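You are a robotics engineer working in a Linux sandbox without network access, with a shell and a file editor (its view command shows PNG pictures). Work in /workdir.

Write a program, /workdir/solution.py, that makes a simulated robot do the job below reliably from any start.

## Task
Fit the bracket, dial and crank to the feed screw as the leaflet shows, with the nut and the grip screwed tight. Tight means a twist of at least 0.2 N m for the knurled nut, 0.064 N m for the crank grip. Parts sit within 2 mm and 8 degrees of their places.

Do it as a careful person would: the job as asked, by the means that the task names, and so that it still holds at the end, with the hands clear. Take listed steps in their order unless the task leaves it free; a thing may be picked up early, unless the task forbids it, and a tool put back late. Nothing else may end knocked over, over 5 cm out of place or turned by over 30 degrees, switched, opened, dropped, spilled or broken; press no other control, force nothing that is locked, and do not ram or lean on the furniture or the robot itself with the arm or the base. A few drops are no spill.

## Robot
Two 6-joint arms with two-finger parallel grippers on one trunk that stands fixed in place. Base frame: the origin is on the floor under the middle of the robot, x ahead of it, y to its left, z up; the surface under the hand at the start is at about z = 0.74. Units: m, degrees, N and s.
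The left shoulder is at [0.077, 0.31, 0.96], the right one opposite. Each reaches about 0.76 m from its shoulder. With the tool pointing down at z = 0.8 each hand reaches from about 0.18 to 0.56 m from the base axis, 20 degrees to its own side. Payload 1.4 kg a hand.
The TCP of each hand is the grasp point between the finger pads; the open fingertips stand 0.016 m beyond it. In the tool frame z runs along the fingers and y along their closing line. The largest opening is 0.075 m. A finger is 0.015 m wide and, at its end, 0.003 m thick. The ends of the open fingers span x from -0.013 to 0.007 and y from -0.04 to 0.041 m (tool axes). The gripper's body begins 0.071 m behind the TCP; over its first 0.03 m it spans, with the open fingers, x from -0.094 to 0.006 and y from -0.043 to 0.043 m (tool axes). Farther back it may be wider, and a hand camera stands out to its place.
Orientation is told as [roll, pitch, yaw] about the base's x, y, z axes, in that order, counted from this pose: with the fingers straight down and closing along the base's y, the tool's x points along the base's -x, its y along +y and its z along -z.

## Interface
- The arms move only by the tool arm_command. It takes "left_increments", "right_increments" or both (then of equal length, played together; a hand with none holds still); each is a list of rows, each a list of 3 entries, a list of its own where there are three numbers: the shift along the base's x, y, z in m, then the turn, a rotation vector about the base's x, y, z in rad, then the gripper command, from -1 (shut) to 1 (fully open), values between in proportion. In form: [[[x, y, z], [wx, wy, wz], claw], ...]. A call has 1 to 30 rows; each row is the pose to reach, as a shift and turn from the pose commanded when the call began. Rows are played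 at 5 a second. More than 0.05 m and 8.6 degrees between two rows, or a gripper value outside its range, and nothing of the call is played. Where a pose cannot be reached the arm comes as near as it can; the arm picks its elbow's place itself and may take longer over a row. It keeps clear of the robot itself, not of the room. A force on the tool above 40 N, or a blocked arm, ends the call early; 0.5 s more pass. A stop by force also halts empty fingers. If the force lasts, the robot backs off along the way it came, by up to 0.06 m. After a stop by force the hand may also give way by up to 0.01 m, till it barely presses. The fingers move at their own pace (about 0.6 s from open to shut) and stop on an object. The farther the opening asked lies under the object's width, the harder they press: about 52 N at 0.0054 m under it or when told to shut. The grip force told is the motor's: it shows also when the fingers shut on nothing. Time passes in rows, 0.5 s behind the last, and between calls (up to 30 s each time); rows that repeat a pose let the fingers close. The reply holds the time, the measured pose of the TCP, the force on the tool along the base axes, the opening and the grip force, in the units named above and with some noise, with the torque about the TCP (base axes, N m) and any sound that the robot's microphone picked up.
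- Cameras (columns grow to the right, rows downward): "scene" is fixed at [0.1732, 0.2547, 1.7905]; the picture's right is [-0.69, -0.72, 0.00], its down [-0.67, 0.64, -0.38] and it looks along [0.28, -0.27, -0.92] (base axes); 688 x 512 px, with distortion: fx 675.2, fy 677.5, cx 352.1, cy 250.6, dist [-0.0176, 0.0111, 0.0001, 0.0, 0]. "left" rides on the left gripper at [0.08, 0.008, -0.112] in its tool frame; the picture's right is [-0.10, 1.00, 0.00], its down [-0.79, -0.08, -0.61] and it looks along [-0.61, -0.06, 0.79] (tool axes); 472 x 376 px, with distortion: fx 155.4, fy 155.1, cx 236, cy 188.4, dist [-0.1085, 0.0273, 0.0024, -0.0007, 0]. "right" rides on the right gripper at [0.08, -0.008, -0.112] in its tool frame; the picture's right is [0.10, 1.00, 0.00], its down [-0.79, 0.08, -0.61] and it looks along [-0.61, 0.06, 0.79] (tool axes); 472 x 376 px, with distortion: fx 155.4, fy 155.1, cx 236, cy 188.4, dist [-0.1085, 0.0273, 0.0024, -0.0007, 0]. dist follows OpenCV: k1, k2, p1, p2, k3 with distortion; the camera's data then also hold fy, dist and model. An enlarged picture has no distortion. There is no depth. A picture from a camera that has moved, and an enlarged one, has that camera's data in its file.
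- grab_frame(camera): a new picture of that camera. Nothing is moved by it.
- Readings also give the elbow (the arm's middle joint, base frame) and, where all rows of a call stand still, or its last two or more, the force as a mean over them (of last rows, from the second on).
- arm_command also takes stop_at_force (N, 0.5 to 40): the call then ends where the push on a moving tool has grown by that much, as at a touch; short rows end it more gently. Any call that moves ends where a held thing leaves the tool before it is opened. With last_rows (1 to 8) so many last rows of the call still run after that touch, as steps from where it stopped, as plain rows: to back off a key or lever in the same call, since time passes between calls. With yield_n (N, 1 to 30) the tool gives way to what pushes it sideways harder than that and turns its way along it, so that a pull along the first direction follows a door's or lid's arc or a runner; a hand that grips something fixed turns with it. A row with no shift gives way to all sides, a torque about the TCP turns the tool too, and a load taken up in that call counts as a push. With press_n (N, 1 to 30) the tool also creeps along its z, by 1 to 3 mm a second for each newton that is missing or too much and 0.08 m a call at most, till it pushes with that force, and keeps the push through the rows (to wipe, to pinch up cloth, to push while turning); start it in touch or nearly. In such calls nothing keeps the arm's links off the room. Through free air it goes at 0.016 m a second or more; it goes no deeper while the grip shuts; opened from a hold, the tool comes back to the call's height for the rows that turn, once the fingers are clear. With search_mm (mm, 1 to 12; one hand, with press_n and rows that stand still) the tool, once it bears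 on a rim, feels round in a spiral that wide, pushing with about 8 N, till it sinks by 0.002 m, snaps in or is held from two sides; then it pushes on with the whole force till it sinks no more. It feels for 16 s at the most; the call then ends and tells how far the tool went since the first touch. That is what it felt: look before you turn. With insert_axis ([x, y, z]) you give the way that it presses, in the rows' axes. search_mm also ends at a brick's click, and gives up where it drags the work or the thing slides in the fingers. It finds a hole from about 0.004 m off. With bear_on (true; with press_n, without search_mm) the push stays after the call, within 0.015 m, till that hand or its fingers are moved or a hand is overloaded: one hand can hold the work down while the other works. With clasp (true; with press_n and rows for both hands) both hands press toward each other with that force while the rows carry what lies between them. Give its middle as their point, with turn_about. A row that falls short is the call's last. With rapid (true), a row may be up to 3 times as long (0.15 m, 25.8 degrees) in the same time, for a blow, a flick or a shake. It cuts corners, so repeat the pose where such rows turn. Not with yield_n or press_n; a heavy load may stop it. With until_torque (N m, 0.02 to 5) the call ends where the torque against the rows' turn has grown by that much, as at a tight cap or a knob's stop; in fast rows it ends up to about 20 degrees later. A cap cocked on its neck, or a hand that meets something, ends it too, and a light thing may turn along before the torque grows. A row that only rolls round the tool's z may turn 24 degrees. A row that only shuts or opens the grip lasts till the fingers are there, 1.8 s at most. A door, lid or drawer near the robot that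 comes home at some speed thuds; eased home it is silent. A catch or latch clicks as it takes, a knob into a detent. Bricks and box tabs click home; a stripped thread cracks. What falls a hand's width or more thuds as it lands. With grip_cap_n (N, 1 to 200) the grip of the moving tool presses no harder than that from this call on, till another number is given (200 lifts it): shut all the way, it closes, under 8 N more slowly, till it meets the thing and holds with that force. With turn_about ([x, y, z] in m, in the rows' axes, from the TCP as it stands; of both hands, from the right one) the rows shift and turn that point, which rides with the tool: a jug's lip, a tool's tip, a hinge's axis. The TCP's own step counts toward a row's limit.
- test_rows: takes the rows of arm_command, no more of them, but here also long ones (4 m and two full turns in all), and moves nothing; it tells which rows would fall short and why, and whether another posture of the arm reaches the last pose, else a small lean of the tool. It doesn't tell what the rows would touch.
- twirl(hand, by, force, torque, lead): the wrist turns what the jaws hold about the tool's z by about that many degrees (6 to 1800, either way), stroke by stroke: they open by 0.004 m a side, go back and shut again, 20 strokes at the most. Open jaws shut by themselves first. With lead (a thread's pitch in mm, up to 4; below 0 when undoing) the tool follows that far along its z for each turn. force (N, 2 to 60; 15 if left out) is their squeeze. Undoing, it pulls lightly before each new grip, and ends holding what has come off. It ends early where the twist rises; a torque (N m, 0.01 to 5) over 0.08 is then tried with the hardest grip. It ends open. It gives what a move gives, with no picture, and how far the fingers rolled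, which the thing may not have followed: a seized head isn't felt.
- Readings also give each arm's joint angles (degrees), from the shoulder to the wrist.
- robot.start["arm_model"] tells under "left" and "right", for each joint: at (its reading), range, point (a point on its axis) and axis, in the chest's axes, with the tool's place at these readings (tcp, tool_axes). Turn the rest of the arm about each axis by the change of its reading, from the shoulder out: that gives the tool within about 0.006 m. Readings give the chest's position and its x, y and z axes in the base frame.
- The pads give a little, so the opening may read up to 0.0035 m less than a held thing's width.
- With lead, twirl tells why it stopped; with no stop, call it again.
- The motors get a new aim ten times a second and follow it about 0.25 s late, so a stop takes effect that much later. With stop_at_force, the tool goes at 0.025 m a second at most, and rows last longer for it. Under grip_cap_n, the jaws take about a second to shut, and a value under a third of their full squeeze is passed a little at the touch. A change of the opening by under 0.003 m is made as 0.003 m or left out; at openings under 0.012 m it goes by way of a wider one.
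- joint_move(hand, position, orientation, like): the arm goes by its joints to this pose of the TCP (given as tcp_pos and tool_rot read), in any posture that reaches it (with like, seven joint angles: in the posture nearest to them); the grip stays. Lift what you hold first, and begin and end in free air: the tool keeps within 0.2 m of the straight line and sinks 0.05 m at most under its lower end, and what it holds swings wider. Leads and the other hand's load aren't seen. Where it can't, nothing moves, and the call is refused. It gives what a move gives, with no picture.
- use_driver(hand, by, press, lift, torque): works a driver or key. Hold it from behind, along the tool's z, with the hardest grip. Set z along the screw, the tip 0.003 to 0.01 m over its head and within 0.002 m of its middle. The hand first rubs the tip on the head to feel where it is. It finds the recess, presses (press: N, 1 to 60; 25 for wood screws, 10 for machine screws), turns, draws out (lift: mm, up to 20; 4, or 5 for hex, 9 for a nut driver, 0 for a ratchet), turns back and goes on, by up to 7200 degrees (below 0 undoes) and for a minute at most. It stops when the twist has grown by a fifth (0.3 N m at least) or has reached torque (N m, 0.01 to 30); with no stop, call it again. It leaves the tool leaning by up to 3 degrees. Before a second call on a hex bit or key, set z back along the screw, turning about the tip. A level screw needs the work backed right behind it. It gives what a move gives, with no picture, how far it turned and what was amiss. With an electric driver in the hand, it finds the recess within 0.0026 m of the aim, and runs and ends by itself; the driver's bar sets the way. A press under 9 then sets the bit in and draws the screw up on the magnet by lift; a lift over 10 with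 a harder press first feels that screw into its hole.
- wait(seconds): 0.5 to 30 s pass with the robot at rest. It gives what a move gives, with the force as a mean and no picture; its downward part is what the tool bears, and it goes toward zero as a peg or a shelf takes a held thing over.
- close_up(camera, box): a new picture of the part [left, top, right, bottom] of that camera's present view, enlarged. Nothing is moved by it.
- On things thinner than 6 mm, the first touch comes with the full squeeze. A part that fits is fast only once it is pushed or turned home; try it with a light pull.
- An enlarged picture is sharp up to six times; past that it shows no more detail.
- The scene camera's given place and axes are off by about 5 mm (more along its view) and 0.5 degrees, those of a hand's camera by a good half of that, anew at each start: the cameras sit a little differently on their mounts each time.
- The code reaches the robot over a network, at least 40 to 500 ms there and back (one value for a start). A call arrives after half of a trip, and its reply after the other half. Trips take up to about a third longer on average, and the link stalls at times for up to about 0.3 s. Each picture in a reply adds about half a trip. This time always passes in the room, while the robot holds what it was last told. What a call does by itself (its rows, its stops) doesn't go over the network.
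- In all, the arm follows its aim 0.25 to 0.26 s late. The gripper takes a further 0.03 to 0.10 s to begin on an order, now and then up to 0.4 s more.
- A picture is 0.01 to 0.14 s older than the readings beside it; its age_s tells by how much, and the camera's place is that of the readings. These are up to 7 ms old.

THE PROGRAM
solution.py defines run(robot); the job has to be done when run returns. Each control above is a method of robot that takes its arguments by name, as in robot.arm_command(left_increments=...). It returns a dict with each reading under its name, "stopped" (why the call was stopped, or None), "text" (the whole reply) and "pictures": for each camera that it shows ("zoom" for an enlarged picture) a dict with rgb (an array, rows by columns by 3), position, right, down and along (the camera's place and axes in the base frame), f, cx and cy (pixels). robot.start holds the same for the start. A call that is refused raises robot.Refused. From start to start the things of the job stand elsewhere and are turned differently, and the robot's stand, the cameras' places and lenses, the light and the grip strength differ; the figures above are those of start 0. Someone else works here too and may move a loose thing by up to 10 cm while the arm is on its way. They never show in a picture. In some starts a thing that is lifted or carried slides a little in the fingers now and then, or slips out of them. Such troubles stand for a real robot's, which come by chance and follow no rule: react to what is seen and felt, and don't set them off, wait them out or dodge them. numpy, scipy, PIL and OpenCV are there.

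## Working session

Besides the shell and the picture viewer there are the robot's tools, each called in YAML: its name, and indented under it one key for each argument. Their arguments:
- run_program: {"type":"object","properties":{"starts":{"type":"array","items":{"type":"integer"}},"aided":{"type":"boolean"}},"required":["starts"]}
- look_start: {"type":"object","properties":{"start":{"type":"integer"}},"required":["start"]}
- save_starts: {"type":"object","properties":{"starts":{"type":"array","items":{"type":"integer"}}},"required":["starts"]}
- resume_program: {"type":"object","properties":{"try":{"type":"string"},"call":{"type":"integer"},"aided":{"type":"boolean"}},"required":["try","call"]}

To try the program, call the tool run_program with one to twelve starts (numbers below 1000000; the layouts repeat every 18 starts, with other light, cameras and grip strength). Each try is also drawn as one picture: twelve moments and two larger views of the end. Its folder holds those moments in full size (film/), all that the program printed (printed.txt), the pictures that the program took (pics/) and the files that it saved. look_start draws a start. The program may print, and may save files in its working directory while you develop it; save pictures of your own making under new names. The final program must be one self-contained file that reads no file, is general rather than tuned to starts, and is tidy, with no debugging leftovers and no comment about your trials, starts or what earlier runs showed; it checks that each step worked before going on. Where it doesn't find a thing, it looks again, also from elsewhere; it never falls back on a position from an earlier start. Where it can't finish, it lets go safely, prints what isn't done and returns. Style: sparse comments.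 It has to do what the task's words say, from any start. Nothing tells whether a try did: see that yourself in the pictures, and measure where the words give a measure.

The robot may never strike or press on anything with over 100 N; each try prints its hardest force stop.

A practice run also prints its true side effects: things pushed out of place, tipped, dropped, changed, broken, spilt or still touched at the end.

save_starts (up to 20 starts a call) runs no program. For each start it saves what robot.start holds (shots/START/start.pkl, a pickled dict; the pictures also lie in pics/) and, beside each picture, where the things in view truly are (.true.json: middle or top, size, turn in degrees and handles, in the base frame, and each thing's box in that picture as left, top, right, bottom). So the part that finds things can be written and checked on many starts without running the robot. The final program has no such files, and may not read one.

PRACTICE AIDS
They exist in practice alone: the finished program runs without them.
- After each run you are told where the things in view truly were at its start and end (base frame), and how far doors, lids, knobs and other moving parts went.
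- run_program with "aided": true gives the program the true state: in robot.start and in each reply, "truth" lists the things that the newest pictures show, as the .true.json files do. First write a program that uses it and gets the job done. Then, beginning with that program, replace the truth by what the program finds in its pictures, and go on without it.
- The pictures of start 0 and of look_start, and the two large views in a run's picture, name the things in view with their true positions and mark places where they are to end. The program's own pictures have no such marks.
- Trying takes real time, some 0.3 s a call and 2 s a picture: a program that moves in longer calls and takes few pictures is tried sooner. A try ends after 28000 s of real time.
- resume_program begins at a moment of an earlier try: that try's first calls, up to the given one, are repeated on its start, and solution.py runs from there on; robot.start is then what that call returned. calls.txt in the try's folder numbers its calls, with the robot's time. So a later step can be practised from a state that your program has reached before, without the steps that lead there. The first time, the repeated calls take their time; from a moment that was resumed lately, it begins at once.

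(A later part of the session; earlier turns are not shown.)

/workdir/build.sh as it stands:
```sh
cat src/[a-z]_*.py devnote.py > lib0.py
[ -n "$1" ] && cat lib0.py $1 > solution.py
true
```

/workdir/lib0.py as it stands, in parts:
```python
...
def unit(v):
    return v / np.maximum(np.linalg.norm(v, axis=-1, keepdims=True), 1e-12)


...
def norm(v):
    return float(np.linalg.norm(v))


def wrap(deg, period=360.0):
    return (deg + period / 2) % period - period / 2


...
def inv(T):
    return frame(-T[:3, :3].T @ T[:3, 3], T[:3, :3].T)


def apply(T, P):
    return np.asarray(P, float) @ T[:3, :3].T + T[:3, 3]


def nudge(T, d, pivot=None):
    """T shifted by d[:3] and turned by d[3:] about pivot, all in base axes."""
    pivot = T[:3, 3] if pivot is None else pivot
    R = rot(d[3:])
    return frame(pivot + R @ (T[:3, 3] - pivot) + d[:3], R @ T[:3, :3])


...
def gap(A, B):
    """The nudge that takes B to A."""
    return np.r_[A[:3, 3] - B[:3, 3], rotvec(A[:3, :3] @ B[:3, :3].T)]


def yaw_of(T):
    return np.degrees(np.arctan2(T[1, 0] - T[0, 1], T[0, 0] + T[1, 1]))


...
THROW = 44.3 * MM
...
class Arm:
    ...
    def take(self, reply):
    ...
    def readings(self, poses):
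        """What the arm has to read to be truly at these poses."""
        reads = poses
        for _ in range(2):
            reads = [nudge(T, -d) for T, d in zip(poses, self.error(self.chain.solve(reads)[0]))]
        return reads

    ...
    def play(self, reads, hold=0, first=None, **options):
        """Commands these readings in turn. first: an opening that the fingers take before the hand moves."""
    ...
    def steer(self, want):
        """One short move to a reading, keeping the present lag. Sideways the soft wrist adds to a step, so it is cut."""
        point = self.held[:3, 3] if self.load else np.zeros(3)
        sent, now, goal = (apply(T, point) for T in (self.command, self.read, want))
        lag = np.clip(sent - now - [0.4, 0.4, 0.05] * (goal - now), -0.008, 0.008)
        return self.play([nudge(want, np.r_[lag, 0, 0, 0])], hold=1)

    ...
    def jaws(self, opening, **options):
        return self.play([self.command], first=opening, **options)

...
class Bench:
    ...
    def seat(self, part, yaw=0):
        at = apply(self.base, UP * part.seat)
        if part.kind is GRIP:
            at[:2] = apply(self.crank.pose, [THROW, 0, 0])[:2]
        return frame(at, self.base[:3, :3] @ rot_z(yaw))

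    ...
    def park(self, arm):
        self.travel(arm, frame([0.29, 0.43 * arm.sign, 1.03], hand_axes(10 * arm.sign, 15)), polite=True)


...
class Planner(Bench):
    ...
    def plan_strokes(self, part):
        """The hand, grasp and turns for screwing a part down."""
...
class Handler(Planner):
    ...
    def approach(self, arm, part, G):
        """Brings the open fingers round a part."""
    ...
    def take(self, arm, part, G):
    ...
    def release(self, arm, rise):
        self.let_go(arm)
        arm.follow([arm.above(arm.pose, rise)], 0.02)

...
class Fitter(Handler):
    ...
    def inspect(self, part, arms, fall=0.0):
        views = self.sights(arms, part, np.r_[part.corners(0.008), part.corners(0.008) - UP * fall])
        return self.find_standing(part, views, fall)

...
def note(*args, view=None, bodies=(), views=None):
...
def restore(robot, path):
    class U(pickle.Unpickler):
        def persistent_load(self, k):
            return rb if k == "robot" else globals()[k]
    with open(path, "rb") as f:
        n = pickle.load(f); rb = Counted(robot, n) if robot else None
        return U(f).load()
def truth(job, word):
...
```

```bash
cd /workdir && cat src/g_plan.py src/e_scan.py
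```

```text
def gape(kind):
    """How wide the fingers open for a part, in mm."""
    return round(kind.width + 14)


def grasp(kind, yaw, pitch):
    """The tool in a part's frame, with the pads' ends on the part's axis."""
    R = hand_axes(yaw, pitch)
    beyond = 0 if pitch > 55 else 4 if kind.height > 24 else 1
    point = rot_z(yaw) @ [beyond, 0, kind.hold + 7.6] + [22 * (kind is CRANK), 0, 0]
    return frame(point * MM - R @ PAD, R)


@dataclass
class Plan:
    merit: float
    arm: Arm
    grasp: np.ndarray
    target: np.ndarray      # where the part is to go


class Planner(Bench):
    """Chooses hand, lean and heading by reach and room."""

    def ease(self, arm, poses, lift, opening, blocks):
        """How well the hand can be at each pose and lifted above it; 0 is just enough, 10 is plenty."""
        both = [*poses, *(raised(T, lift) for T in poses)]
        room = arm.room(both) - np.repeat([3, 0.5], len(poses))
        clear = np.minimum(self.clearance(both, hand_balls(opening), blocks),
                           self.limb_clearance(arm, arm.chain.solve(both)[0], blocks) - 0.005)
        return np.minimum(np.minimum(room * 0.8, 10), np.where(clear < 0, clear / MM, 4 + clear / MM)).reshape(2, -1).min(0)

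    def pick_ease(self, arm, part, poses):
        aside = np.array([abs(wrap(heading_of(T) - bearing(T[:3, 3] - arm.chain.root))) for T in poses])
        blocks = self.obstacles([part])
        if not self.threaded(part):
            blocks = np.r_[blocks, self.SPINDLE]
        return self.ease(arm, poses, 0.035, gape(part.kind), blocks) * (1 - aside / 600)

    def place_ease(self, arm, part, poses):
        """The ease of hand poses that hold a part on its seat."""
        top = part.pose[2, 3] - BOARD_TOP if self.threaded(part) else entry(part) + 0.015
        blocks = self.obstacles([p for p in self.parts if p.fitted or p is part])
        return self.ease(arm, poses, top + 0.005 - part.seat, gape(part.kind), blocks)

    def grasps(self, kind, pose, pitch):
        """The ways to close on a part with the hand at about this lean."""
        tilt = tilt_of(pose)
        over = frame(UP * kind.height * MM, rot([0, np.pi, 0]))
        if tilt > 135:
            return [over @ grasp(kind, yaw, pitch) for yaw in range(0, 360, 10)]
        if tilt > 45:
            down = bearing(-pose[2, :2])
            ways = [grasp(kind, down, tilt + pitch), over @ grasp(kind, 180 - down, 180 - tilt + pitch)]
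        else:
            ways = [grasp(kind, yaw, pitch) for yaw in range(0, 360, 180 if kind is CRANK else 10)]
        foot = apply(inv(self.base), [*pose[:2, 3], lowest(kind, pose)])
        floor = foot[2] + BOARD_TOP if tilt > 45 or foot[2] < 0.003 else 0
        tips = np.array([FINGER_CORNER, [-0.005, 0, 0.016]])
        return [inv(pose) @ raised(pose @ G, max(0, floor + 0.6 * MM - apply(pose @ G, tips)[:, 2].min())) for G in ways]

    def yaws(self, part, G):
        """The turns that a part may be given on the screw."""
        if part.kind is BRACKET:
            return np.array([93, -87])
        if part.kind is CRANK:
            return np.array([-90] if self.threaded(part) else [-90, -115, -130, -150, -65, -50, -30])
        return np.arange(-120, 121, 10) - heading_of(G)

    def plan(self, part, pose):
        """The best way to take the part from that pose straight to the screw."""
        kind, tilt, threaded = part.kind, tilt_of(pose), self.threaded(part)
        if tilt > 135:
            return None
        pitches = np.array([70, 80, 90]) - tilt if tilt > 45 else (45, 60, 72) if threaded else (45, 40, 52)
        best = Plan(-np.inf, None, None, None)
        for arm, pitch in product(self.arms, pitches):
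            grasps = self.grasps(kind, pose, pitch)[:1 if tilt > 45 else None]
            picks = self.pick_ease(arm, part, [pose @ G for G in grasps])
            for i in np.argsort(-picks)[:None if kind.period else 1]:
                if picks[i] < max(0, best.merit - 2):
                    break
                G = grasps[i]
                yaws = self.yaws(part, G)
                targets = [self.seat(part, yaw) for yaw in yaws]
                places = self.place_ease(arm, part, [T @ G for T in targets])
                aside = np.abs(wrap(yaws + heading_of(G) + 35 * arm.sign - 40 * (kind in THREADS)))
                merit = np.minimum(places, picks[i]) + 0.1 * (places + picks[i]) - 0.01 * aside - 0.05 * abs(pitch - pitches[0])
                if kind is CRANK:
                    merit += 8 * (yaws == -90)
                j = np.where(places >= 0, merit, -np.inf).argmax()
                if places[j] >= 0 and merit[j] > best.merit:
                    best = Plan(merit[j], arm, G, targets[j])
        return best if best.arm else None

    def free_spots(self, part):
        """Empty patches of the board, the handiest first."""
        blocks = np.r_[self.obstacles([part]), self.SPINDLE]
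        spots = np.array(list(product(np.arange(-0.14, 0.07, 0.035), np.arange(-0.315, 0.32, 0.035), [0.004])))
        size = max(part.kind.height / 2, *(abs(x) + r for x, r, _ in part.kind.bulk)) * MM
        spots = spots[self.distances(spots, blocks[blocks[:, 6] > MM]) > size + 0.012] * [1, 1, 0]
        return sorted(apply(self.base, spots), key=lambda p: 0.3 * norm(p - part.pose[:3, 3])
                      + min(abs(norm((p - a.chain.root)[:2]) - 0.36) for a in self.arms))

    def puts(self, arm, part, G, spot):
        """The ways to set a held part down at a spot, as (ease, pose); only upright or on its side."""
        kind = part.kind
        headings = range(-110, 111, 20)
        poses = [] if kind is GRIP else [frame(spot, rot_z(h - heading_of(G))) for h in headings]
        for tilt in (t for t in RESTS.get(kind, ()) if t < 180):
            for h, side in product(headings, (0, 180)):
                # The axis is left leaning a little the way that it stands, and drops flat when let go.
                lean = 8 * (kind is NUT and tilt_of(part.pose) > 135)
                poses.append(resting(kind, spot, h + side, tilt + lean) @ frame(R=rot_z(side - heading_of(G))))
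        ease = self.pick_ease(arm, part, [T @ G for T in poses])
        return sorted(((e, T) for e, T in zip(ease, poses) if e >= 2), key=lambda p: -p[0])

    def plan_ferry(self, part):
        """A way to set the part down on the board so that it can go on from there."""
        inverted, picks = tilt_of(part.pose) > 135, []
        for arm in self.arms:
            grasps = [G for pitch in ((52, 48) if inverted else (0, 15, 30, 45)) for G in self.grasps(part.kind, part.pose, pitch)]
            ease = self.pick_ease(arm, part, [part.pose @ G for G in grasps])
            picks += [(ease[i], arm, grasps[i]) for i in np.argsort(-ease)[:3 if part.kind.period else 1] if ease[i] >= 0]
        best = None
        for spot in self.free_spots(part)[:40]:
            for ease, arm, G in sorted(picks, key=lambda p: -p[0])[:3]:
                for put, target in self.puts(arm, part, G, spot)[:6]:
                    if best and min(put, ease + 3) <= best.merit:
                        break
                    onward = self.plan(part, target)
                    if onward and (not best or min(put, ease + 3, onward.merit) > best.merit):
                        best = Plan(min(put, ease + 3, onward.merit), arm, G, target)
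                    if best and best.merit >= min(6, ease + 3):
                        return best
        return best

    def sweep(self, arm, part, G):
        """The longest run of turns, falling, through which the hand can hold a part on its thread."""
        yaws = np.arange(130, -131, -5) - heading_of(G)
        poses = [self.seat(part, yaw) @ G for yaw in yaws]
        ease = self.ease(arm, poses, 0.01, gape(part.kind), self.obstacles([p for p in self.parts if p.fitted or p is part]))
        rates = np.abs(np.gradient(arm.chain.solve(poses)[0], axis=0)).max(1) / np.radians(5)
        good = yaws[(ease > 1) & (rates < 1.9)]
        return max(np.split(good, np.flatnonzero(np.diff(good) < -6) + 1), key=len)

    def plan_strokes(self, part):
        """The hand, grasp and turns for screwing a part down."""
        options = [(arm, frame(np.array([1 + (pitch - 45) / 6, 0, -2]) * MM) @ grasp(part.kind, 0, pitch), pitch)
                   for pitch in (45, 55, 65, 75) for arm in self.arms]
        sweeps = [self.sweep(arm, part, G) for arm, G, _ in options]
        i = np.argmax([min(len(s), 29) - 0.1 * o[2] for s, o in zip(sweeps, options)])
        if len(sweeps[i]) < 8:
            raise Trouble(f"no hand can turn the {part.kind.name}")
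        cut = max(0, len(sweeps[i]) - 29) // 2
        return *options[i][:2], sweeps[i][cut:cut + 29]


def tints(rgb):
    r, g, b = np.moveaxis(np.log(rgb + 8), -1, 0)
    return np.stack([r - g, b - g, g], -1)


def likeness(rgb, tint, kind):
    return np.exp(-0.5 * (((tints(rgb) - tint - kind.colour) / [0.1, 0.12, 0.3]) ** 2).sum(-1))


def flatten(view, base, xs, ys, z):
    """The picture laid on a level grid of the frame `base`, and where it shows that plane."""
    P = apply(base, np.stack(np.broadcast_arrays(xs[None], ys[:, None], z), -1))
    coarse = P[::4, ::4]
    seen = view.clear(coarse.reshape(-1, 3)).reshape(coarse.shape[:2])
    seen = cv2.resize(seen.astype(np.float32), P.shape[1::-1])
    return view.sample(view.project(P)), seen


def board_tint(view, base):
    img, seen = flatten(view, base, np.arange(-0.17, 0.1, 0.005), np.arange(-0.35, 0.35, 0.005), 0)
    return np.median(tints(img[seen > 0.9]), axis=0) if (seen > 0.9).sum() > 50 else None


def peaks(score, count, apart):
    score = score.copy()
    for _ in range(count):
        y, x = np.unravel_index(score.argmax(), score.shape)
        yield score[y, x], x, y
        cv2.circle(score, (int(x), int(y)), int(apart), -9.0, -1)


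def scan(view, base, kind, count=4, step=1.25 * MM):
    """The likeliest places for a part on and round the board, as (score, pose)."""
    x0, y0, _ = apply(inv(base), view.eye)
    xs, ys = np.arange(x0 - 0.12, x0 + 0.42, step), np.arange(y0 - 0.3, y0 + 0.3, step)
    top = (kind.height + 3) * MM
    img, seen = flatten(view, base, xs, ys, top)
    tint = board_tint(view, base)
    if tint is None:
        return []
    alike = likeness(img, tint, kind).astype(np.float32) * seen
    span = np.hypot(*np.mgrid[-20:21, -20:21]) * step / MM
    face = ((span >= kind.face[0]) & (span <= kind.face[1])).astype(np.float32)
    colour = cv2.filter2D(alike, -1, face / face.sum())
    field = edge_field(img, 0.7) * seen[..., None]
    P, tangent = kind.shape.contour(UP)
    upper = P[:, 2] > (kind.height - (7 if kind is GRIP else 1.2)) * MM
    turns = np.arange(0, 360, 6) if kind is CRANK else [0]
    edges = np.array([correlate(field, *stencil(P[upper] @ rot_z(turn)[:2].T / step + 0.5,
                                                np.cross(tangent[upper], UP) @ rot_z(turn)[:2].T),
                                np.zeros(2, int), np.array([len(xs), len(ys)]) - 1) for turn in turns])
    score = (edges.max(0) + 0.1) * (colour + 0.15)
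    return [(s, base @ frame([xs[x], ys[y], 3 * MM], rot_z(turns[edges[:, y, x].argmax()])))
            for s, x, y in peaks(score, count, 15 * MM / step)]


def guess_board(views, step=0.008):
    """Where a board-sized patch of light wood stands out most."""
    xs, ys = np.arange(0, 1.0, step), np.arange(-0.8, 0.8, step)
    total = 0
    for view in views:
        img, seen = flatten(view, np.eye(4), xs, ys, BOARD_TOP)
        red, blue, light = np.moveaxis(tints(img), -1, 0)
        wood = np.clip(light - 4.4, 0, 0.8) * (red - blue > 0.22) * (red > 0)
        total = total + (wood - 0.3) * seen
    grid = np.stack(np.meshgrid(*[np.arange(-60, 61) * step] * 2), -1)
    found = []
    for yaw in range(-30, 31, 5):
        x, y = np.moveaxis(grid @ rot_z(yaw)[:2, :2], -1, 0)
        out = np.maximum(np.abs(x + 0.035) - 0.14, np.abs(y) - 0.36)
        score = cv2.filter2D(total, -1, (out < 0) * 2.0 - (out < 0.04), borderType=cv2.BORDER_CONSTANT)
        best, i, j = next(peaks(score, 1, 1))
        found.append((best, frame([xs[i], ys[j], BOARD_TOP], rot_z(yaw))))
    return max(found, key=lambda f: f[0])[1]
```

```bash
cd /workdir && cat > e29.py <<'EOF'


def run(robot):
    job = restore(robot, "/workdir/runs/041_start54/state_p9_1.pkl")
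    for a in job.arms:
        a.take(robot.start); a.command = a.read
    grip, crank = job.parts[9], job.crank
    crank.pose = job.seat(crank, -98)
    grip.pose = job.seat(grip)
    arm, G, yaws = job.plan_strokes(grip)
    yaw = yaws[len(yaws) // 2]
    note("yaw", yaw, yaws[0], yaws[-1])
    grip.pose = job.seat(grip, yaw)
    job.approach(arm, grip, G)
    job.inspect(crank, [arm]); truth(job, "grip")
    arm.jaws(0, grip_cap_n=25)
    job.inspect(crank, [arm]); truth(job, "grip")
    for k in range(10):
        off = wrap(yaw_of(inv(job.base) @ crank.pose) + 90)
        note("off", off, arm.force / 1e3, gap(arm.command, arm.read))
        if off > -1: break
        arm.play([nudge(arm.command, np.r_[job.base[:3, 0] * 0.0015, 0, 0, 0])], hold=2)
        job.inspect(crank, [arm]); truth(job, "grip")
    arm.jaws(0.036)
    job.inspect(crank, [arm]); truth(job, "grip")
    job.release(arm, 0.035)
    for a in job.arms: job.park(a)
EOF
sh build.sh e29.py; grep -n "crank arm" runs/038_start54/notes.txt | tail -3
```

```text
598:28s    TRUE crank arm [0.0 -13.0 159.0] foot/top [152.0 165.0] tilt 0 yaw -91.0
605:28s    TRUE crank arm [0.0 -14.0 158.0] foot/top [149.0 167.0] tilt 5 yaw -90.0
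894:40s    TRUE crank arm [-2.0 -14.0 158.0] foot/top [152.0 164.0] tilt 0 yaw -97.0
```

resume_program:
  try: "041_start54"
  call: 935
  aided: true

```text
start 54: the program ran to its end; ended at 1598 s after 42 calls; force stops 0; side effects: none; picture: runs/042_start54/film.png
truly, at the start (base frame, m): thrust race middle [0.365, 0.025, 0.766], turned -90.0 degrees; thrust race middle [0.365, 0.085, 0.766], turned -90.0 degrees; screw bracket middle [0.44, 0.041, 0.765], turned 139.0 degrees; dial hub middle [0.365, 0.239, 0.768], turned -8.0 degrees; graduated dial middle [0.541, 0.21, 0.764], turned -85.0 degrees; fibre washer middle [0.365, -0.195, 0.764], turned -90.0 degrees; crank arm middle [0.48, -0.249, 0.768], turned -90.0 degrees; black washer middle [0.365, -0.26, 0.764], turned -90.0 degrees; knurled nut middle [0.556, -0.176, 0.763], turned -171.0 degrees; crank grip middle [0.48, -0.355, 0.788], turned -90.0 degrees; feed screw middle [0.48, -0.085, 0.845], turned -90.0 degrees; feed screw board middle [0.445, -0.085, 0.758], turned -90.0 degrees
truly, at the end (base frame, m): thrust race middle [0.48, -0.085, 0.876], turned -93.0 degrees; screw bracket middle [0.48, -0.086, 0.866], turned 91.0 degrees; dial hub middle [0.48, -0.085, 0.894], turned -42.0 degrees; graduated dial middle [0.48, -0.085, 0.893], turned -117.0 degrees; fibre washer middle [0.48, -0.085, 0.904], turned -80.0 degrees; crank arm middle [0.478, -0.099, 0.913], turned -96.0 degrees; black washer middle [0.48, -0.085, 0.921], turned -77.0 degrees; knurled nut middle [0.48, -0.085, 0.93], turned 136.0 degrees; crank grip middle [0.475, -0.129, 0.938], turned -9.0 degrees
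```

```bash
cd /workdir && grep -v "glide\|  sight\|TRUE\|first, seat" runs/042_start54/notes.txt | cut -c1-190 | head -70
```

```text
1s yaw 25.0 95.0 -45.0
1s travel right [478.2 -124.7 981.4] [149.5 7.8 7.8]
1s look right 0.672 [-0.2 1.0 2.4 -0.1 0.3 -0.0] #1
1s held 0.896 [0.6 0.3 1.3 -0.1 0.3 0.0] at [-5.2 -43.7 155.4] 0.399 #2
2s held 0.877 [-0.9 1.6 0.4 -0.1 0.3 -0.0] at [-5.8 -42.2 156.2] 0.730 #3
2s inspect crank 0.756 [0.1 -0.0 -0.1 -0.8 0.3 -98.1] #4
2s    YAWS acket 89.0 k arm -98.0 d nut 135.0 screw -91.0
2s inspect crank 0.781 [0.1 0.1 -0.0 -0.9 0.3 -98.3] #5
2s    YAWS acket 89.0 k arm -98.0 d nut 135.0 screw -91.0
2s off -8.301 [0.2 0.5 -0.4] [-0.5 0.8 0.6 -0.2 0.2 0.6]
2s inspect crank 0.769 [0.1 0.0 0.0 -0.8 0.2 -98.5] #6
2s    YAWS acket 89.0 k arm -98.0 d nut 135.0 screw -91.0
2s off -8.484 [-3.0 -0.8 0.0] [0.2 1.8 0.7 -0.2 0.2 0.7]
3s inspect crank 0.793 [0.1 0.1 -0.1 -0.9 0.3 -98.2] #7
3s    YAWS acket 89.0 k arm -98.0 d nut 135.0 screw -91.0
3s off -8.228 [-6.0 -1.3 -0.3] [1.6 1.6 0.8 -0.1 -0.1 0.7]
3s inspect crank 0.786 [0.1 0.2 -0.1 -1.0 0.3 -98.4] #8
3s    YAWS acket 89.0 k arm -98.0 d nut 135.0 screw -91.0
3s off -8.406 [-5.7 -0.7 0.3] [2.6 1.9 0.9 -0.1 -0.3 0.6]
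3s inspect crank 0.832 [0.2 0.1 -0.1 -1.1 0.3 -98.1] #9
3s    YAWS acket 89.0 k arm -98.0 d nut 135.0 screw -91.0
3s off -8.137 [-6.3 -1.3 -0.5] [3.7 2.1 1.0 -0.1 -0.4 0.6]
3s inspect crank 0.808 [0.2 0.2 -0.1 -1.4 0.4 -98.2] #10
3s    YAWS acket 89.0 k arm -98.0 d nut 135.0 screw -91.0
3s off -8.206 [-7.6 -1.3 -0.5] [4.4 1.8 1.2 0.0 -0.6 0.6]
3s inspect crank 0.808 [0.2 0.3 -0.2 -1.5 0.5 -98.1] #11
3s    YAWS acket 89.0 k arm -97.0 d nut 135.0 screw -91.0
3s off -8.084 [-6.7 -1.1 0.1] [5.1 2.2 1.0 0.0 -0.8 0.5]
4s inspect crank 0.760 [0.4 0.3 -0.3 -1.9 0.7 -98.2] #12
4s    YAWS acket 90.0 k arm -97.0 d nut 135.0 screw -91.0
4s off -8.178 [-7.2 -2.1 0.4] [5.6 2.3 1.1 0.0 -1.1 0.5]
4s inspect crank 0.766 [0.5 0.3 -0.5 -2.3 0.8 -98.4] #13
4s    YAWS acket 90.0 k arm -97.0 d nut 136.0 screw -91.0
4s off -8.394 [-8.5 -1.8 1.1] [6.2 2.2 1.1 0.0 -1.1 0.5]
4s inspect crank 0.737 [0.8 0.1 -0.8 -2.6 1.5 -98.0] #14
4s    YAWS acket 90.0 k arm -97.0 d nut 136.0 screw -91.0
4s off -8.039 [-6.8 -2.5 1.3] [5.8 2.5 1.2 -0.0 -1.1 0.5]
5s inspect crank 0.720 [0.9 0.2 -1.0 -2.8 1.6 -98.0] #15
5s    YAWS acket 90.0 k arm -97.0 d nut 136.0 screw -90.0
5s inspect crank 0.903 [0.7 0.5 -0.3 -1.0 0.6 -95.9] #16
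5s    YAWS acket 91.0 k arm -96.0 d nut 136.0 screw -90.0
5s travel right [290.0 -430.0 1030.0] [11.4 11.4 140.7]
```

```bash
cd /workdir && for w in "thrust race" "screw bracket" "dial hub" "graduated" "fibre" "crank arm" "black"; do grep -n "TRUE $w" runs/038_start54/notes.txt | tail -3 | cut -c1-120; done; awk 'NR>700 && NR<895' runs/038_start54/notes.txt | grep "piece\|TRUE" | cut -c1-110 | tail -42
```

```text
332:18s    TRUE thrust race [0.0 0.0 96.0] foot/top [92.0 101.0] tilt 0 yaw -109.0
339:19s    TRUE thrust race [0.0 0.0 121.0] foot/top [117.0 126.0] tilt 0 yaw -89.0
340:19s    TRUE thrust race [0.0 0.0 96.0] foot/top [92.0 101.0] tilt 0 yaw -109.0
238:15s    TRUE screw bracket [-1.0 -1.0 182.0] foot/top [171.0 192.0] tilt 1 yaw 93.0
260:15s    TRUE screw bracket [0.0 0.0 111.0] foot/top [101.0 122.0] tilt 1 yaw 93.0
266:16s    TRUE screw bracket [0.0 0.0 111.0] foot/top [101.0 121.0] tilt 0 yaw 93.0
388:21s    TRUE dial hub [-1.0 0.0 183.0] foot/top [170.0 197.0] tilt 0 yaw -38.0
403:21s    TRUE dial hub [0.0 0.0 141.0] foot/top [127.0 154.0] tilt 0 yaw -38.0
409:21s    TRUE dial hub [0.0 0.0 139.0] foot/top [126.0 152.0] tilt 0 yaw -38.0
463:23s    TRUE graduated dial [0.0 1.0 169.0] foot/top [160.0 178.0] tilt 0 yaw -114.0
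475:23s    TRUE graduated dial [0.0 1.0 141.0] foot/top [131.0 151.0] tilt 1 yaw -114.0
481:23s    TRUE graduated dial [0.0 0.0 139.0] foot/top [130.0 148.0] tilt 0 yaw -114.0
530:25s    TRUE fibre washer [0.0 0.0 160.0] foot/top [158.0 162.0] tilt 0 yaw -80.0
538:26s    TRUE fibre washer [0.0 0.0 153.0] foot/top [151.0 155.0] tilt 1 yaw -80.0
544:26s    TRUE fibre washer [0.0 0.0 150.0] foot/top [148.0 152.0] tilt 0 yaw -77.0
598:28s    TRUE crank arm [0.0 -13.0 159.0] foot/top [152.0 165.0] tilt 0 yaw -91.0
605:28s    TRUE crank arm [0.0 -14.0 158.0] foot/top [149.0 167.0] tilt 5 yaw -90.0
894:40s    TRUE crank arm [-2.0 -14.0 158.0] foot/top [152.0 164.0] tilt 0 yaw -97.0
652:30s    TRUE black washer [0.0 0.0 173.0] foot/top [171.0 176.0] tilt 1 yaw -69.0
663:31s    TRUE black washer [1.0 0.0 168.0] foot/top [165.0 171.0] tilt 2 yaw -69.0
670:31s    TRUE black washer [0.0 0.0 167.0] foot/top [164.0 170.0] tilt 5 yaw -69.0
37s   piece 2 twist -0.002 w 25.0 [1.1 -0.2 1.0 -0.1 -0.4 0.0] [3.5 1.6 -0.2] None
37s   piece 3 twist 0.025 w 25.0 [1.5 -0.9 0.4 -0.3 -0.5 -0.2] [-4.4 -4.9 0.0] None
37s   piece 4 twist 0.061 w 25.0 [1.6 -2.0 0.8 -0.5 -0.1 -0.3] [-3.5 -5.4 -0.5] None
37s    TRUE knurled nut [0.0 0.0 178.0] foot/top [170.0 185.0] tilt 0 yaw -140.0
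37s   piece 1 twist 0.004 w 24.6 [0.3 -0.2 -0.1 -0.2 0.1 0.0] [4.7 2.3 -0.1] None
37s   piece 2 twist 0.016 w 24.6 [1.3 -0.7 0.0 -0.2 -0.3 0.4] [0.2 -1.1 0.6] None
37s   piece 3 twist 0.060 w 24.6 [1.6 -0.8 -0.3 -0.3 -0.2 -0.0] [-4.8 -3.9 0.5] None
37s   piece 4 twist 0.020 w 24.6 [0.8 -1.6 -0.4 -0.4 -0.0 0.2] [-4.9 -4.7 0.3] None
37s    TRUE knurled nut [0.0 0.0 177.0] foot/top [170.0 185.0] tilt 0 yaw 80.0
37s   piece 1 twist -0.004 w 24.6 [0.9 -0.3 0.4 0.0 -0.2 -0.0] [6.0 2.7 -1.8] None
37s   piece 2 twist 0.010 w 24.6 [1.8 -0.3 0.7 -0.2 -0.6 0.3] [-2.1 -2.3 -2.5] None
37s   piece 3 twist 0.063 w 24.6 [1.7 -0.9 0.5 -0.5 -0.3 -0.3] [-5.0 -4.2 0.3] None
37s   piece 4 twist 0.039 w 24.6 [0.9 -1.4 0.3 -0.6 -0.1 -0.1] [-4.1 -5.6 0.2] None
37s    TRUE knurled nut [0.0 0.0 177.0] foot/top [169.0 184.0] tilt 0 yaw -60.0
37s   piece 1 twist 0.020 w 24.6 [-0.1 -0.7 -0.4 0.0 -0.2 -0.0] [6.5 1.6 0.0] None
37s   piece 2 twist 0.055 w 24.6 [1.3 -0.1 0.4 -0.2 -0.2 -0.2] [3.9 2.2 2.4] None
38s   piece 3 twist 0.023 w 24.6 [1.9 -0.7 -0.6 -0.2 -0.3 -0.2] [-3.7 -4.6 0.4] None
38s   piece 4 twist 0.039 w 24.6 [1.4 -1.4 -0.1 -0.3 -0.2 -0.2] [-3.8 -5.2 0.7] None
38s    TRUE knurled nut [0.0 0.0 176.0] foot/top [169.0 184.0] tilt 0 yaw 161.0
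38s   piece 1 twist -0.011 w 24.6 [0.1 -0.8 -0.5 -0.2 -0.2 -0.1] [2.5 0.8 -1.6] None
38s   piece 2 twist -0.001 w 24.6 [1.2 -0.5 -0.2 -0.2 -0.3 0.1] [1.2 0.5 0.5] None
38s   piece 3 twist 0.016 w 24.6 [1.2 0.2 -0.8 -0.4 -0.2 -0.5] [-3.9 -2.7 -1.4] None
38s   piece 4 twist -0.023 w 24.6 [0.7 -1.0 -0.6 -0.1 0.2 0.0] [2.8 2.6 4.7] None
38s    TRUE knurled nut [0.0 0.0 176.0] foot/top [169.0 184.0] tilt 0 yaw 20.0
38s   piece 1 twist 0.015 w 24.6 [0.9 1.1 1.9 0.5 -0.4 0.0] [6.2 2.8 -2.3] None
38s   piece 2 twist 0.042 w 24.6 [3.2 -0.2 2.3 -0.0 -0.8 -0.2] [5.9 2.6 -0.7] None
38s   piece 3 twist 0.090 w 24.6 [2.7 -1.1 2.0 -0.3 -0.8 -0.5] [-3.6 -3.4 -1.3] None
38s   piece 4 twist 0.140 w 24.6 [1.8 -2.5 2.2 -0.8 -0.7 -0.4] [-4.6 -5.4 0.2] None
38s    TRUE knurled nut [0.0 0.0 176.0] foot/top [168.0 183.0] tilt 0 yaw -119.0
38s   piece 1 twist 0.129 w 24.6 [0.1 -0.9 -1.6 -0.4 0.3 -0.5] [5.3 -0.1 1.8] None
38s   piece 2 twist 0.328 w 24.6 [1.6 -0.8 -1.6 0.2 -0.0 -0.9] [-2.8 -3.8 -1.0] None
38s    TRUE knurled nut [0.0 0.0 175.0] foot/top [168.0 183.0] tilt 0 yaw 174.0
38s   piece 1 twist 0.365 w 24.6 [0.1 -0.9 -2.8 -0.2 0.5 -1.4] [4.5 0.2 2.4] None
38s    TRUE knurled nut [0.0 0.0 175.0] foot/top [168.0 183.0] tilt 0 yaw 141.0
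38s   piece 1 twist 0.304 w 24.6 [-0.6 -0.5 0.2 0.1 0.8 -1.0] [7.5 2.8 0.2] None
38s    TRUE knurled nut [0.0 0.0 175.0] foot/top [168.0 183.0] tilt 0 yaw 134.0
39s   piece 1 twist 0.294 w 24.6 [-0.8 -0.7 0.1 -0.0 0.8 -1.0] [7.9 2.9 -1.3] None
39s    TRUE knurled nut [0.0 0.0 175.0] foot/top [168.0 183.0] tilt 0 yaw 134.0
39s   piece 1 twist 0.322 w 24.6 [-0.9 -0.5 -0.1 -0.0 0.8 -1.4] [6.6 2.1 -0.7] None
39s    TRUE knurled nut [0.0 0.0 175.0] foot/top [168.0 183.0] tilt 0 yaw 134.0
39s    TRUE knurled nut [0.0 0.0 175.0] foot/top [168.0 183.0] tilt 0 yaw 134.0
40s    TRUE crank arm [-2.0 -14.0 158.0] foot/top [152.0 164.0] tilt 0 yaw -97.0
```

```bash
cd /workdir && cat > e29.py <<'EOF'


def run(robot):
    job = restore(robot, "/workdir/runs/041_start54/state_p9_1.pkl")
    for a in job.arms:
        a.take(robot.start); a.command = a.read
    grip, crank = job.parts[9], job.crank
    crank.pose = job.seat(crank, -98)
    grip.pose = job.seat(grip)
    arm, G, yaws = job.plan_strokes(grip)
    yaw = 70
    grip.pose = job.seat(grip, yaw)
    job.approach(arm, grip, G)
    job.inspect(crank, [arm]); truth(job, "grip")
    over = 0.010
    for k in range(7):
        miss = (apply(job.seat(crank, -90), [THROW, 0, 0]) - apply(crank.pose, [THROW, 0, 0])) * [1, 1, 0]
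        note("miss", miss, over)
        if norm(miss) < 0.001: break
        arm.steer(arm.readings([job.seat(grip, yaw) @ G])[0])
        arm.jaws(0, grip_cap_n=25)
        start = arm.command
        way = miss + unit(miss) * over
        arm.play([nudge(start, np.r_[way * s, 0, 0, 0]) for s in np.linspace(0.1, 1, 10)], hold=1)
        note("pushed", arm.force / 1e3, gap(arm.command, arm.read), gap(arm.read, start))
        arm.play([nudge(start, np.r_[way * (1 - s) + miss * s, 0, 0, 0]) for s in (0.33, 0.66, 1)], hold=1)
        note("back", arm.force / 1e3, gap(arm.command, arm.read), gap(arm.read, start))
        arm.jaws(0.038)
        job.inspect(crank, [arm]); truth(job, "grip")
        over += 0.004
    job.release(arm, 0.035)
    for a in job.arms: job.park(a)
EOF
sh build.sh e29.py
```

```text
(no output)
```

resume_program:
  try: "041_start54"
  call: 935
  aided: true

```text
start 54: the program ran to its end; ended at 1618 s after 43 calls; force stops 0; side effects: none; picture: runs/043_start54/film.png
truly, at the start (base frame, m): thrust race middle [0.365, 0.025, 0.766], turned -90.0 degrees; thrust race middle [0.365, 0.085, 0.766], turned -90.0 degrees; screw bracket middle [0.44, 0.041, 0.765], turned 139.0 degrees; dial hub middle [0.365, 0.239, 0.768], turned -8.0 degrees; graduated dial middle [0.541, 0.21, 0.764], turned -85.0 degrees; fibre washer middle [0.365, -0.195, 0.764], turned -90.0 degrees; crank arm middle [0.48, -0.249, 0.768], turned -90.0 degrees; black washer middle [0.365, -0.26, 0.764], turned -90.0 degrees; knurled nut middle [0.556, -0.176, 0.763], turned -171.0 degrees; crank grip middle [0.48, -0.355, 0.788], turned -90.0 degrees; feed screw middle [0.48, -0.085, 0.845], turned -90.0 degrees; feed screw board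 middle [0.445, -0.085, 0.758], turned -90.0 degrees
truly, at the end (base frame, m): thrust race middle [0.479, -0.085, 0.876], turned -89.0 degrees; screw bracket middle [0.48, -0.085, 0.866], turned 93.0 degrees; dial hub middle [0.48, -0.085, 0.894], turned -38.0 degrees; graduated dial middle [0.479, -0.085, 0.893], turned -113.0 degrees; fibre washer middle [0.479, -0.085, 0.904], turned -76.0 degrees; crank arm middle [0.479, -0.099, 0.913], turned -91.0 degrees; black washer middle [0.48, -0.085, 0.921], turned -72.0 degrees; knurled nut middle [0.479, -0.085, 0.93], turned 139.0 degrees; crank grip middle [0.479, -0.129, 0.938], turned -4.0 degrees
```

```bash
cd /workdir && grep -v "glide\|  sight\|TRUE crank arm\|first, seat" runs/043_start54/notes.txt | cut -c1-190 | head -70
```

```text
1s travel right [479.0 -125.4 981.4] [142.1 7.8 7.8]
1s look right 0.695 [1.1 -0.0 0.1 -0.0 0.2 -0.1] #1
1s held 0.853 [0.6 0.5 0.6 -0.1 0.0 0.0] at [-5.3 -43.2 154.6] 0.174 #2
1s inspect crank 0.836 [0.0 -0.0 0.2 -0.2 -0.2 -98.4] #3
1s    TRUE crank grip [-6.0 -44.0 183.0] foot/top [154.0 212.0] tilt 0 yaw -11.0
1s    YAWS acket 89.0 k arm -98.0 d nut 135.0 screw -91.0
1s miss [6.5 -0.3 -0.0] 0.010
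1s pushed [-7.6 -2.2 0.9] [7.9 3.8 0.9 -0.2 -2.1 1.2] [8.6 -4.7 -0.9 0.2 2.1 -1.2]
1s back [4.4 -1.1 3.0] [2.2 2.6 0.2 -0.7 -1.0 0.7] [4.3 -3.0 -0.2 0.7 1.0 -0.7]
2s inspect crank 0.820 [-0.0 0.0 -0.2 -0.3 -0.8 -96.0] #4
2s    TRUE crank grip [-5.0 -44.0 183.0] foot/top [154.0 212.0] tilt 0 yaw -9.000
2s    YAWS acket 91.0 k arm -96.0 d nut 136.0 screw -90.0
2s miss [4.7 -0.2 -0.0] 0.014
2s pushed [-9.1 -1.6 0.8] [10.6 2.4 1.0 -0.2 -2.8 1.3] [8.1 -3.2 -1.0 0.2 2.8 -1.3]
2s back [5.0 0.0 1.6] [3.2 1.6 0.2 -0.5 -1.2 0.9] [1.5 -1.8 -0.2 0.5 1.2 -0.9]
2s inspect crank 0.801 [-0.0 0.1 -0.5 -0.3 -1.2 -95.7] #5
2s    TRUE crank grip [-5.0 -44.0 183.0] foot/top [154.0 212.0] tilt 0 yaw -9.000
2s    YAWS acket 91.0 k arm -96.0 d nut 136.0 screw -90.0
2s miss [4.4 -0.2 -0.0] 0.018
2s pushed [-10.8 -1.5 0.3] [13.8 1.6 1.3 -0.4 -3.4 0.7] [8.5 -2.6 -1.3 0.4 3.4 -0.7]
2s back [4.4 0.8 2.4] [4.0 0.4 0.3 -0.7 -1.2 0.4] [0.4 -0.6 -0.3 0.7 1.2 -0.4]
2s inspect crank 0.782 [0.2 0.1 -0.7 -0.1 -1.7 -94.6] #6
2s    TRUE crank grip [-4.0 -44.0 183.0] foot/top [154.0 212.0] tilt 0 yaw -8.000
2s    YAWS acket 91.0 k arm -95.0 d nut 137.0 screw -90.0
2s miss [3.4 -0.1 -0.0] 0.022
2s pushed [-12.7 -1.7 1.8] [16.8 1.4 2.1 -0.5 -4.0 0.6] [8.6 -2.4 -2.1 0.5 4.0 -0.6]
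2s back [4.8 0.4 1.6] [4.0 0.6 0.7 -0.8 -1.1 0.4] [-0.6 -0.8 -0.7 0.8 1.1 -0.4]
3s inspect crank 0.723 [0.0 -0.0 -0.1 -0.4 -0.3 -93.5] #7
3s    TRUE crank grip [-3.0 -44.0 183.0] foot/top [154.0 212.0] tilt 0 yaw -6.000
3s    YAWS acket 92.0 k arm -93.0 d nut 138.0 screw -90.0
3s miss [2.7 -0.0 -0.0] 0.026
3s pushed [-13.2 -2.2 2.0] [19.1 3.0 2.6 -0.4 -4.8 0.6] [9.6 -3.1 -2.6 0.4 4.8 -0.6]
3s back [5.6 -0.3 -0.8] [4.2 0.9 1.0 -0.8 -1.1 0.3] [-1.5 -0.9 -1.0 0.8 1.1 -0.3]
3s inspect crank 0.714 [0.2 -0.0 -0.1 -0.5 -0.2 -91.2] #8
3s    TRUE crank grip [-1.0 -44.0 183.0] foot/top [154.0 212.0] tilt 0 yaw -4.000
3s    YAWS acket 93.0 k arm -91.0 d nut 139.0 screw -90.0
3s miss [0.7 0.0 -0.0] 0.030
3s travel right [290.0 -430.0 1030.0] [9.7 9.7 140.7]
```

```bash
cd /workdir && grep "glide\|BLOCKED\|TRUE crank grip" runs/041_start54/notes.txt | cut -c1-150 | sed -n 6,34p
```

```text
3s    TRUE crank grip [-1.0 -47.0 214.0] foot/top [184.0 243.0] tilt 1 yaw -10.0
3s   glide 0.215 [-2.0 1.6 3.8 0.8 -0.9 0.6] [1.8 2.6 2.9] [5.4 0.1 1.5]
3s   glide 0.218 [-2.7 -0.3 0.3 0.7 -0.4 0.3] [0.3 2.1 3.1] [1.2 -0.7 -2.4]
3s   glide 0.215 [0.2 0.3 -1.2 0.8 -0.7 0.3] [1.8 2.8 2.1] [6.3 -0.1 1.0]
3s   glide 0.210 [-0.3 -0.6 -1.6 0.7 -0.4 0.2] [1.7 2.4 0.9] [2.8 -0.5 0.7]
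3s   glide 0.210 [-1.2 -0.1 -1.4 0.6 -0.3 0.4] [0.8 2.9 -0.5] [-0.9 -0.1 1.8]
3s   glide 0.208 [-0.7 -0.7 0.3 0.6 -0.3 0.3] [0.7 2.5 -0.1] [1.8 -0.7 1.4]
4s    TRUE crank grip [-5.0 -44.0 198.0] foot/top [169.0 228.0] tilt 1 yaw -10.0
4s   glide 0.206 [1.0 -2.1 -1.3 0.0 -0.2 -0.1] [1.8 0.7 -1.3] [-1.2 -0.7 0.6]
4s   glide 0.205 [0.1 -0.9 -0.5 0.0 -0.3 0.2] [1.6 0.7 -1.7] [-2.6 -1.3 0.0]
4s   glide 0.202 [0.1 -0.6 -1.3 0.1 -0.4 0.2] [1.7 0.4 -2.8] [0.1 0.3 4.3]
4s   glide 0.202 [-0.5 -3.6 -4.4 -1.3 -0.0 -0.4] [1.4 -2.9 -6.9] [1.5 -0.5 7.0]
4s   glide 0.200 [-2.3 -4.2 -3.2 -2.3 0.5 -0.7] [-0.7 -6.2 -9.9] [-0.4 0.7 8.4]
5s    TRUE crank grip [-4.0 -39.0 193.0] foot/top [163.0 223.0] tilt 7 yaw -9.000
5s BLOCKED False 0.159 5.643
5s   glide 0.202 [-0.6 -0.1 3.2 -1.7 0.5 -0.5] [-1.6 -5.4 -4.8] [-1.4 0.6 -0.7]
5s   glide 0.203 [0.1 2.7 2.6 -1.2 0.2 -0.2] [-1.4 -3.3 -2.3] [-1.2 0.9 -1.5]
5s   glide 0.203 [1.7 3.2 2.4 -0.6 -0.2 -0.0] [0.2 -1.6 0.0] [-1.8 -1.4 -3.1]
5s   glide 0.206 [0.3 1.8 -1.1 -0.5 0.1 -0.2] [-0.1 -1.3 -1.2] [-3.6 -1.6 -2.3]
5s   glide 0.206 [0.2 1.9 -1.0 -0.5 0.0 -0.2] [-0.0 -0.3 -2.1] [-4.6 -0.2 -1.7]
5s   glide 0.206 [0.4 1.0 -0.4 -0.4 0.1 -0.3] [0.3 -0.3 -2.4] [-2.3 -1.0 0.1]
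6s    TRUE crank grip [-4.0 -48.0 197.0] foot/top [166.0 227.0] tilt 9 yaw -10.0
6s   glide 0.209 [-1.5 -0.0 -1.6 0.7 0.1 0.1] [-0.5 1.8 1.2] [-3.3 -0.1 -1.4]
6s   glide 0.210 [-1.9 0.3 -1.9 0.8 0.2 0.1] [-1.8 2.4 -0.7] [1.7 -0.1 0.0]
6s   glide 0.206 [0.8 0.2 1.7 0.8 -0.4 0.0] [-0.3 2.8 1.1] [3.0 0.3 0.7]
6s   glide 0.207 [0.6 0.3 1.4 0.7 -0.3 0.0] [0.2 3.3 2.4] [-0.7 -0.5 -1.6]
6s   glide 0.207 [0.4 -0.7 0.5 0.7 -0.3 0.0] [0.5 2.8 2.8] [-1.1 -0.6 -2.2]
7s    TRUE crank grip [-6.0 -44.0 198.0] foot/top [168.0 227.0] tilt 1 yaw -10.0
7s   glide 0.206 [-0.2 -0.6 -2.0 0.7 -0.2 0.2] [-0.1 2.7 1.0] [3.3 -0.9 0.2]
```

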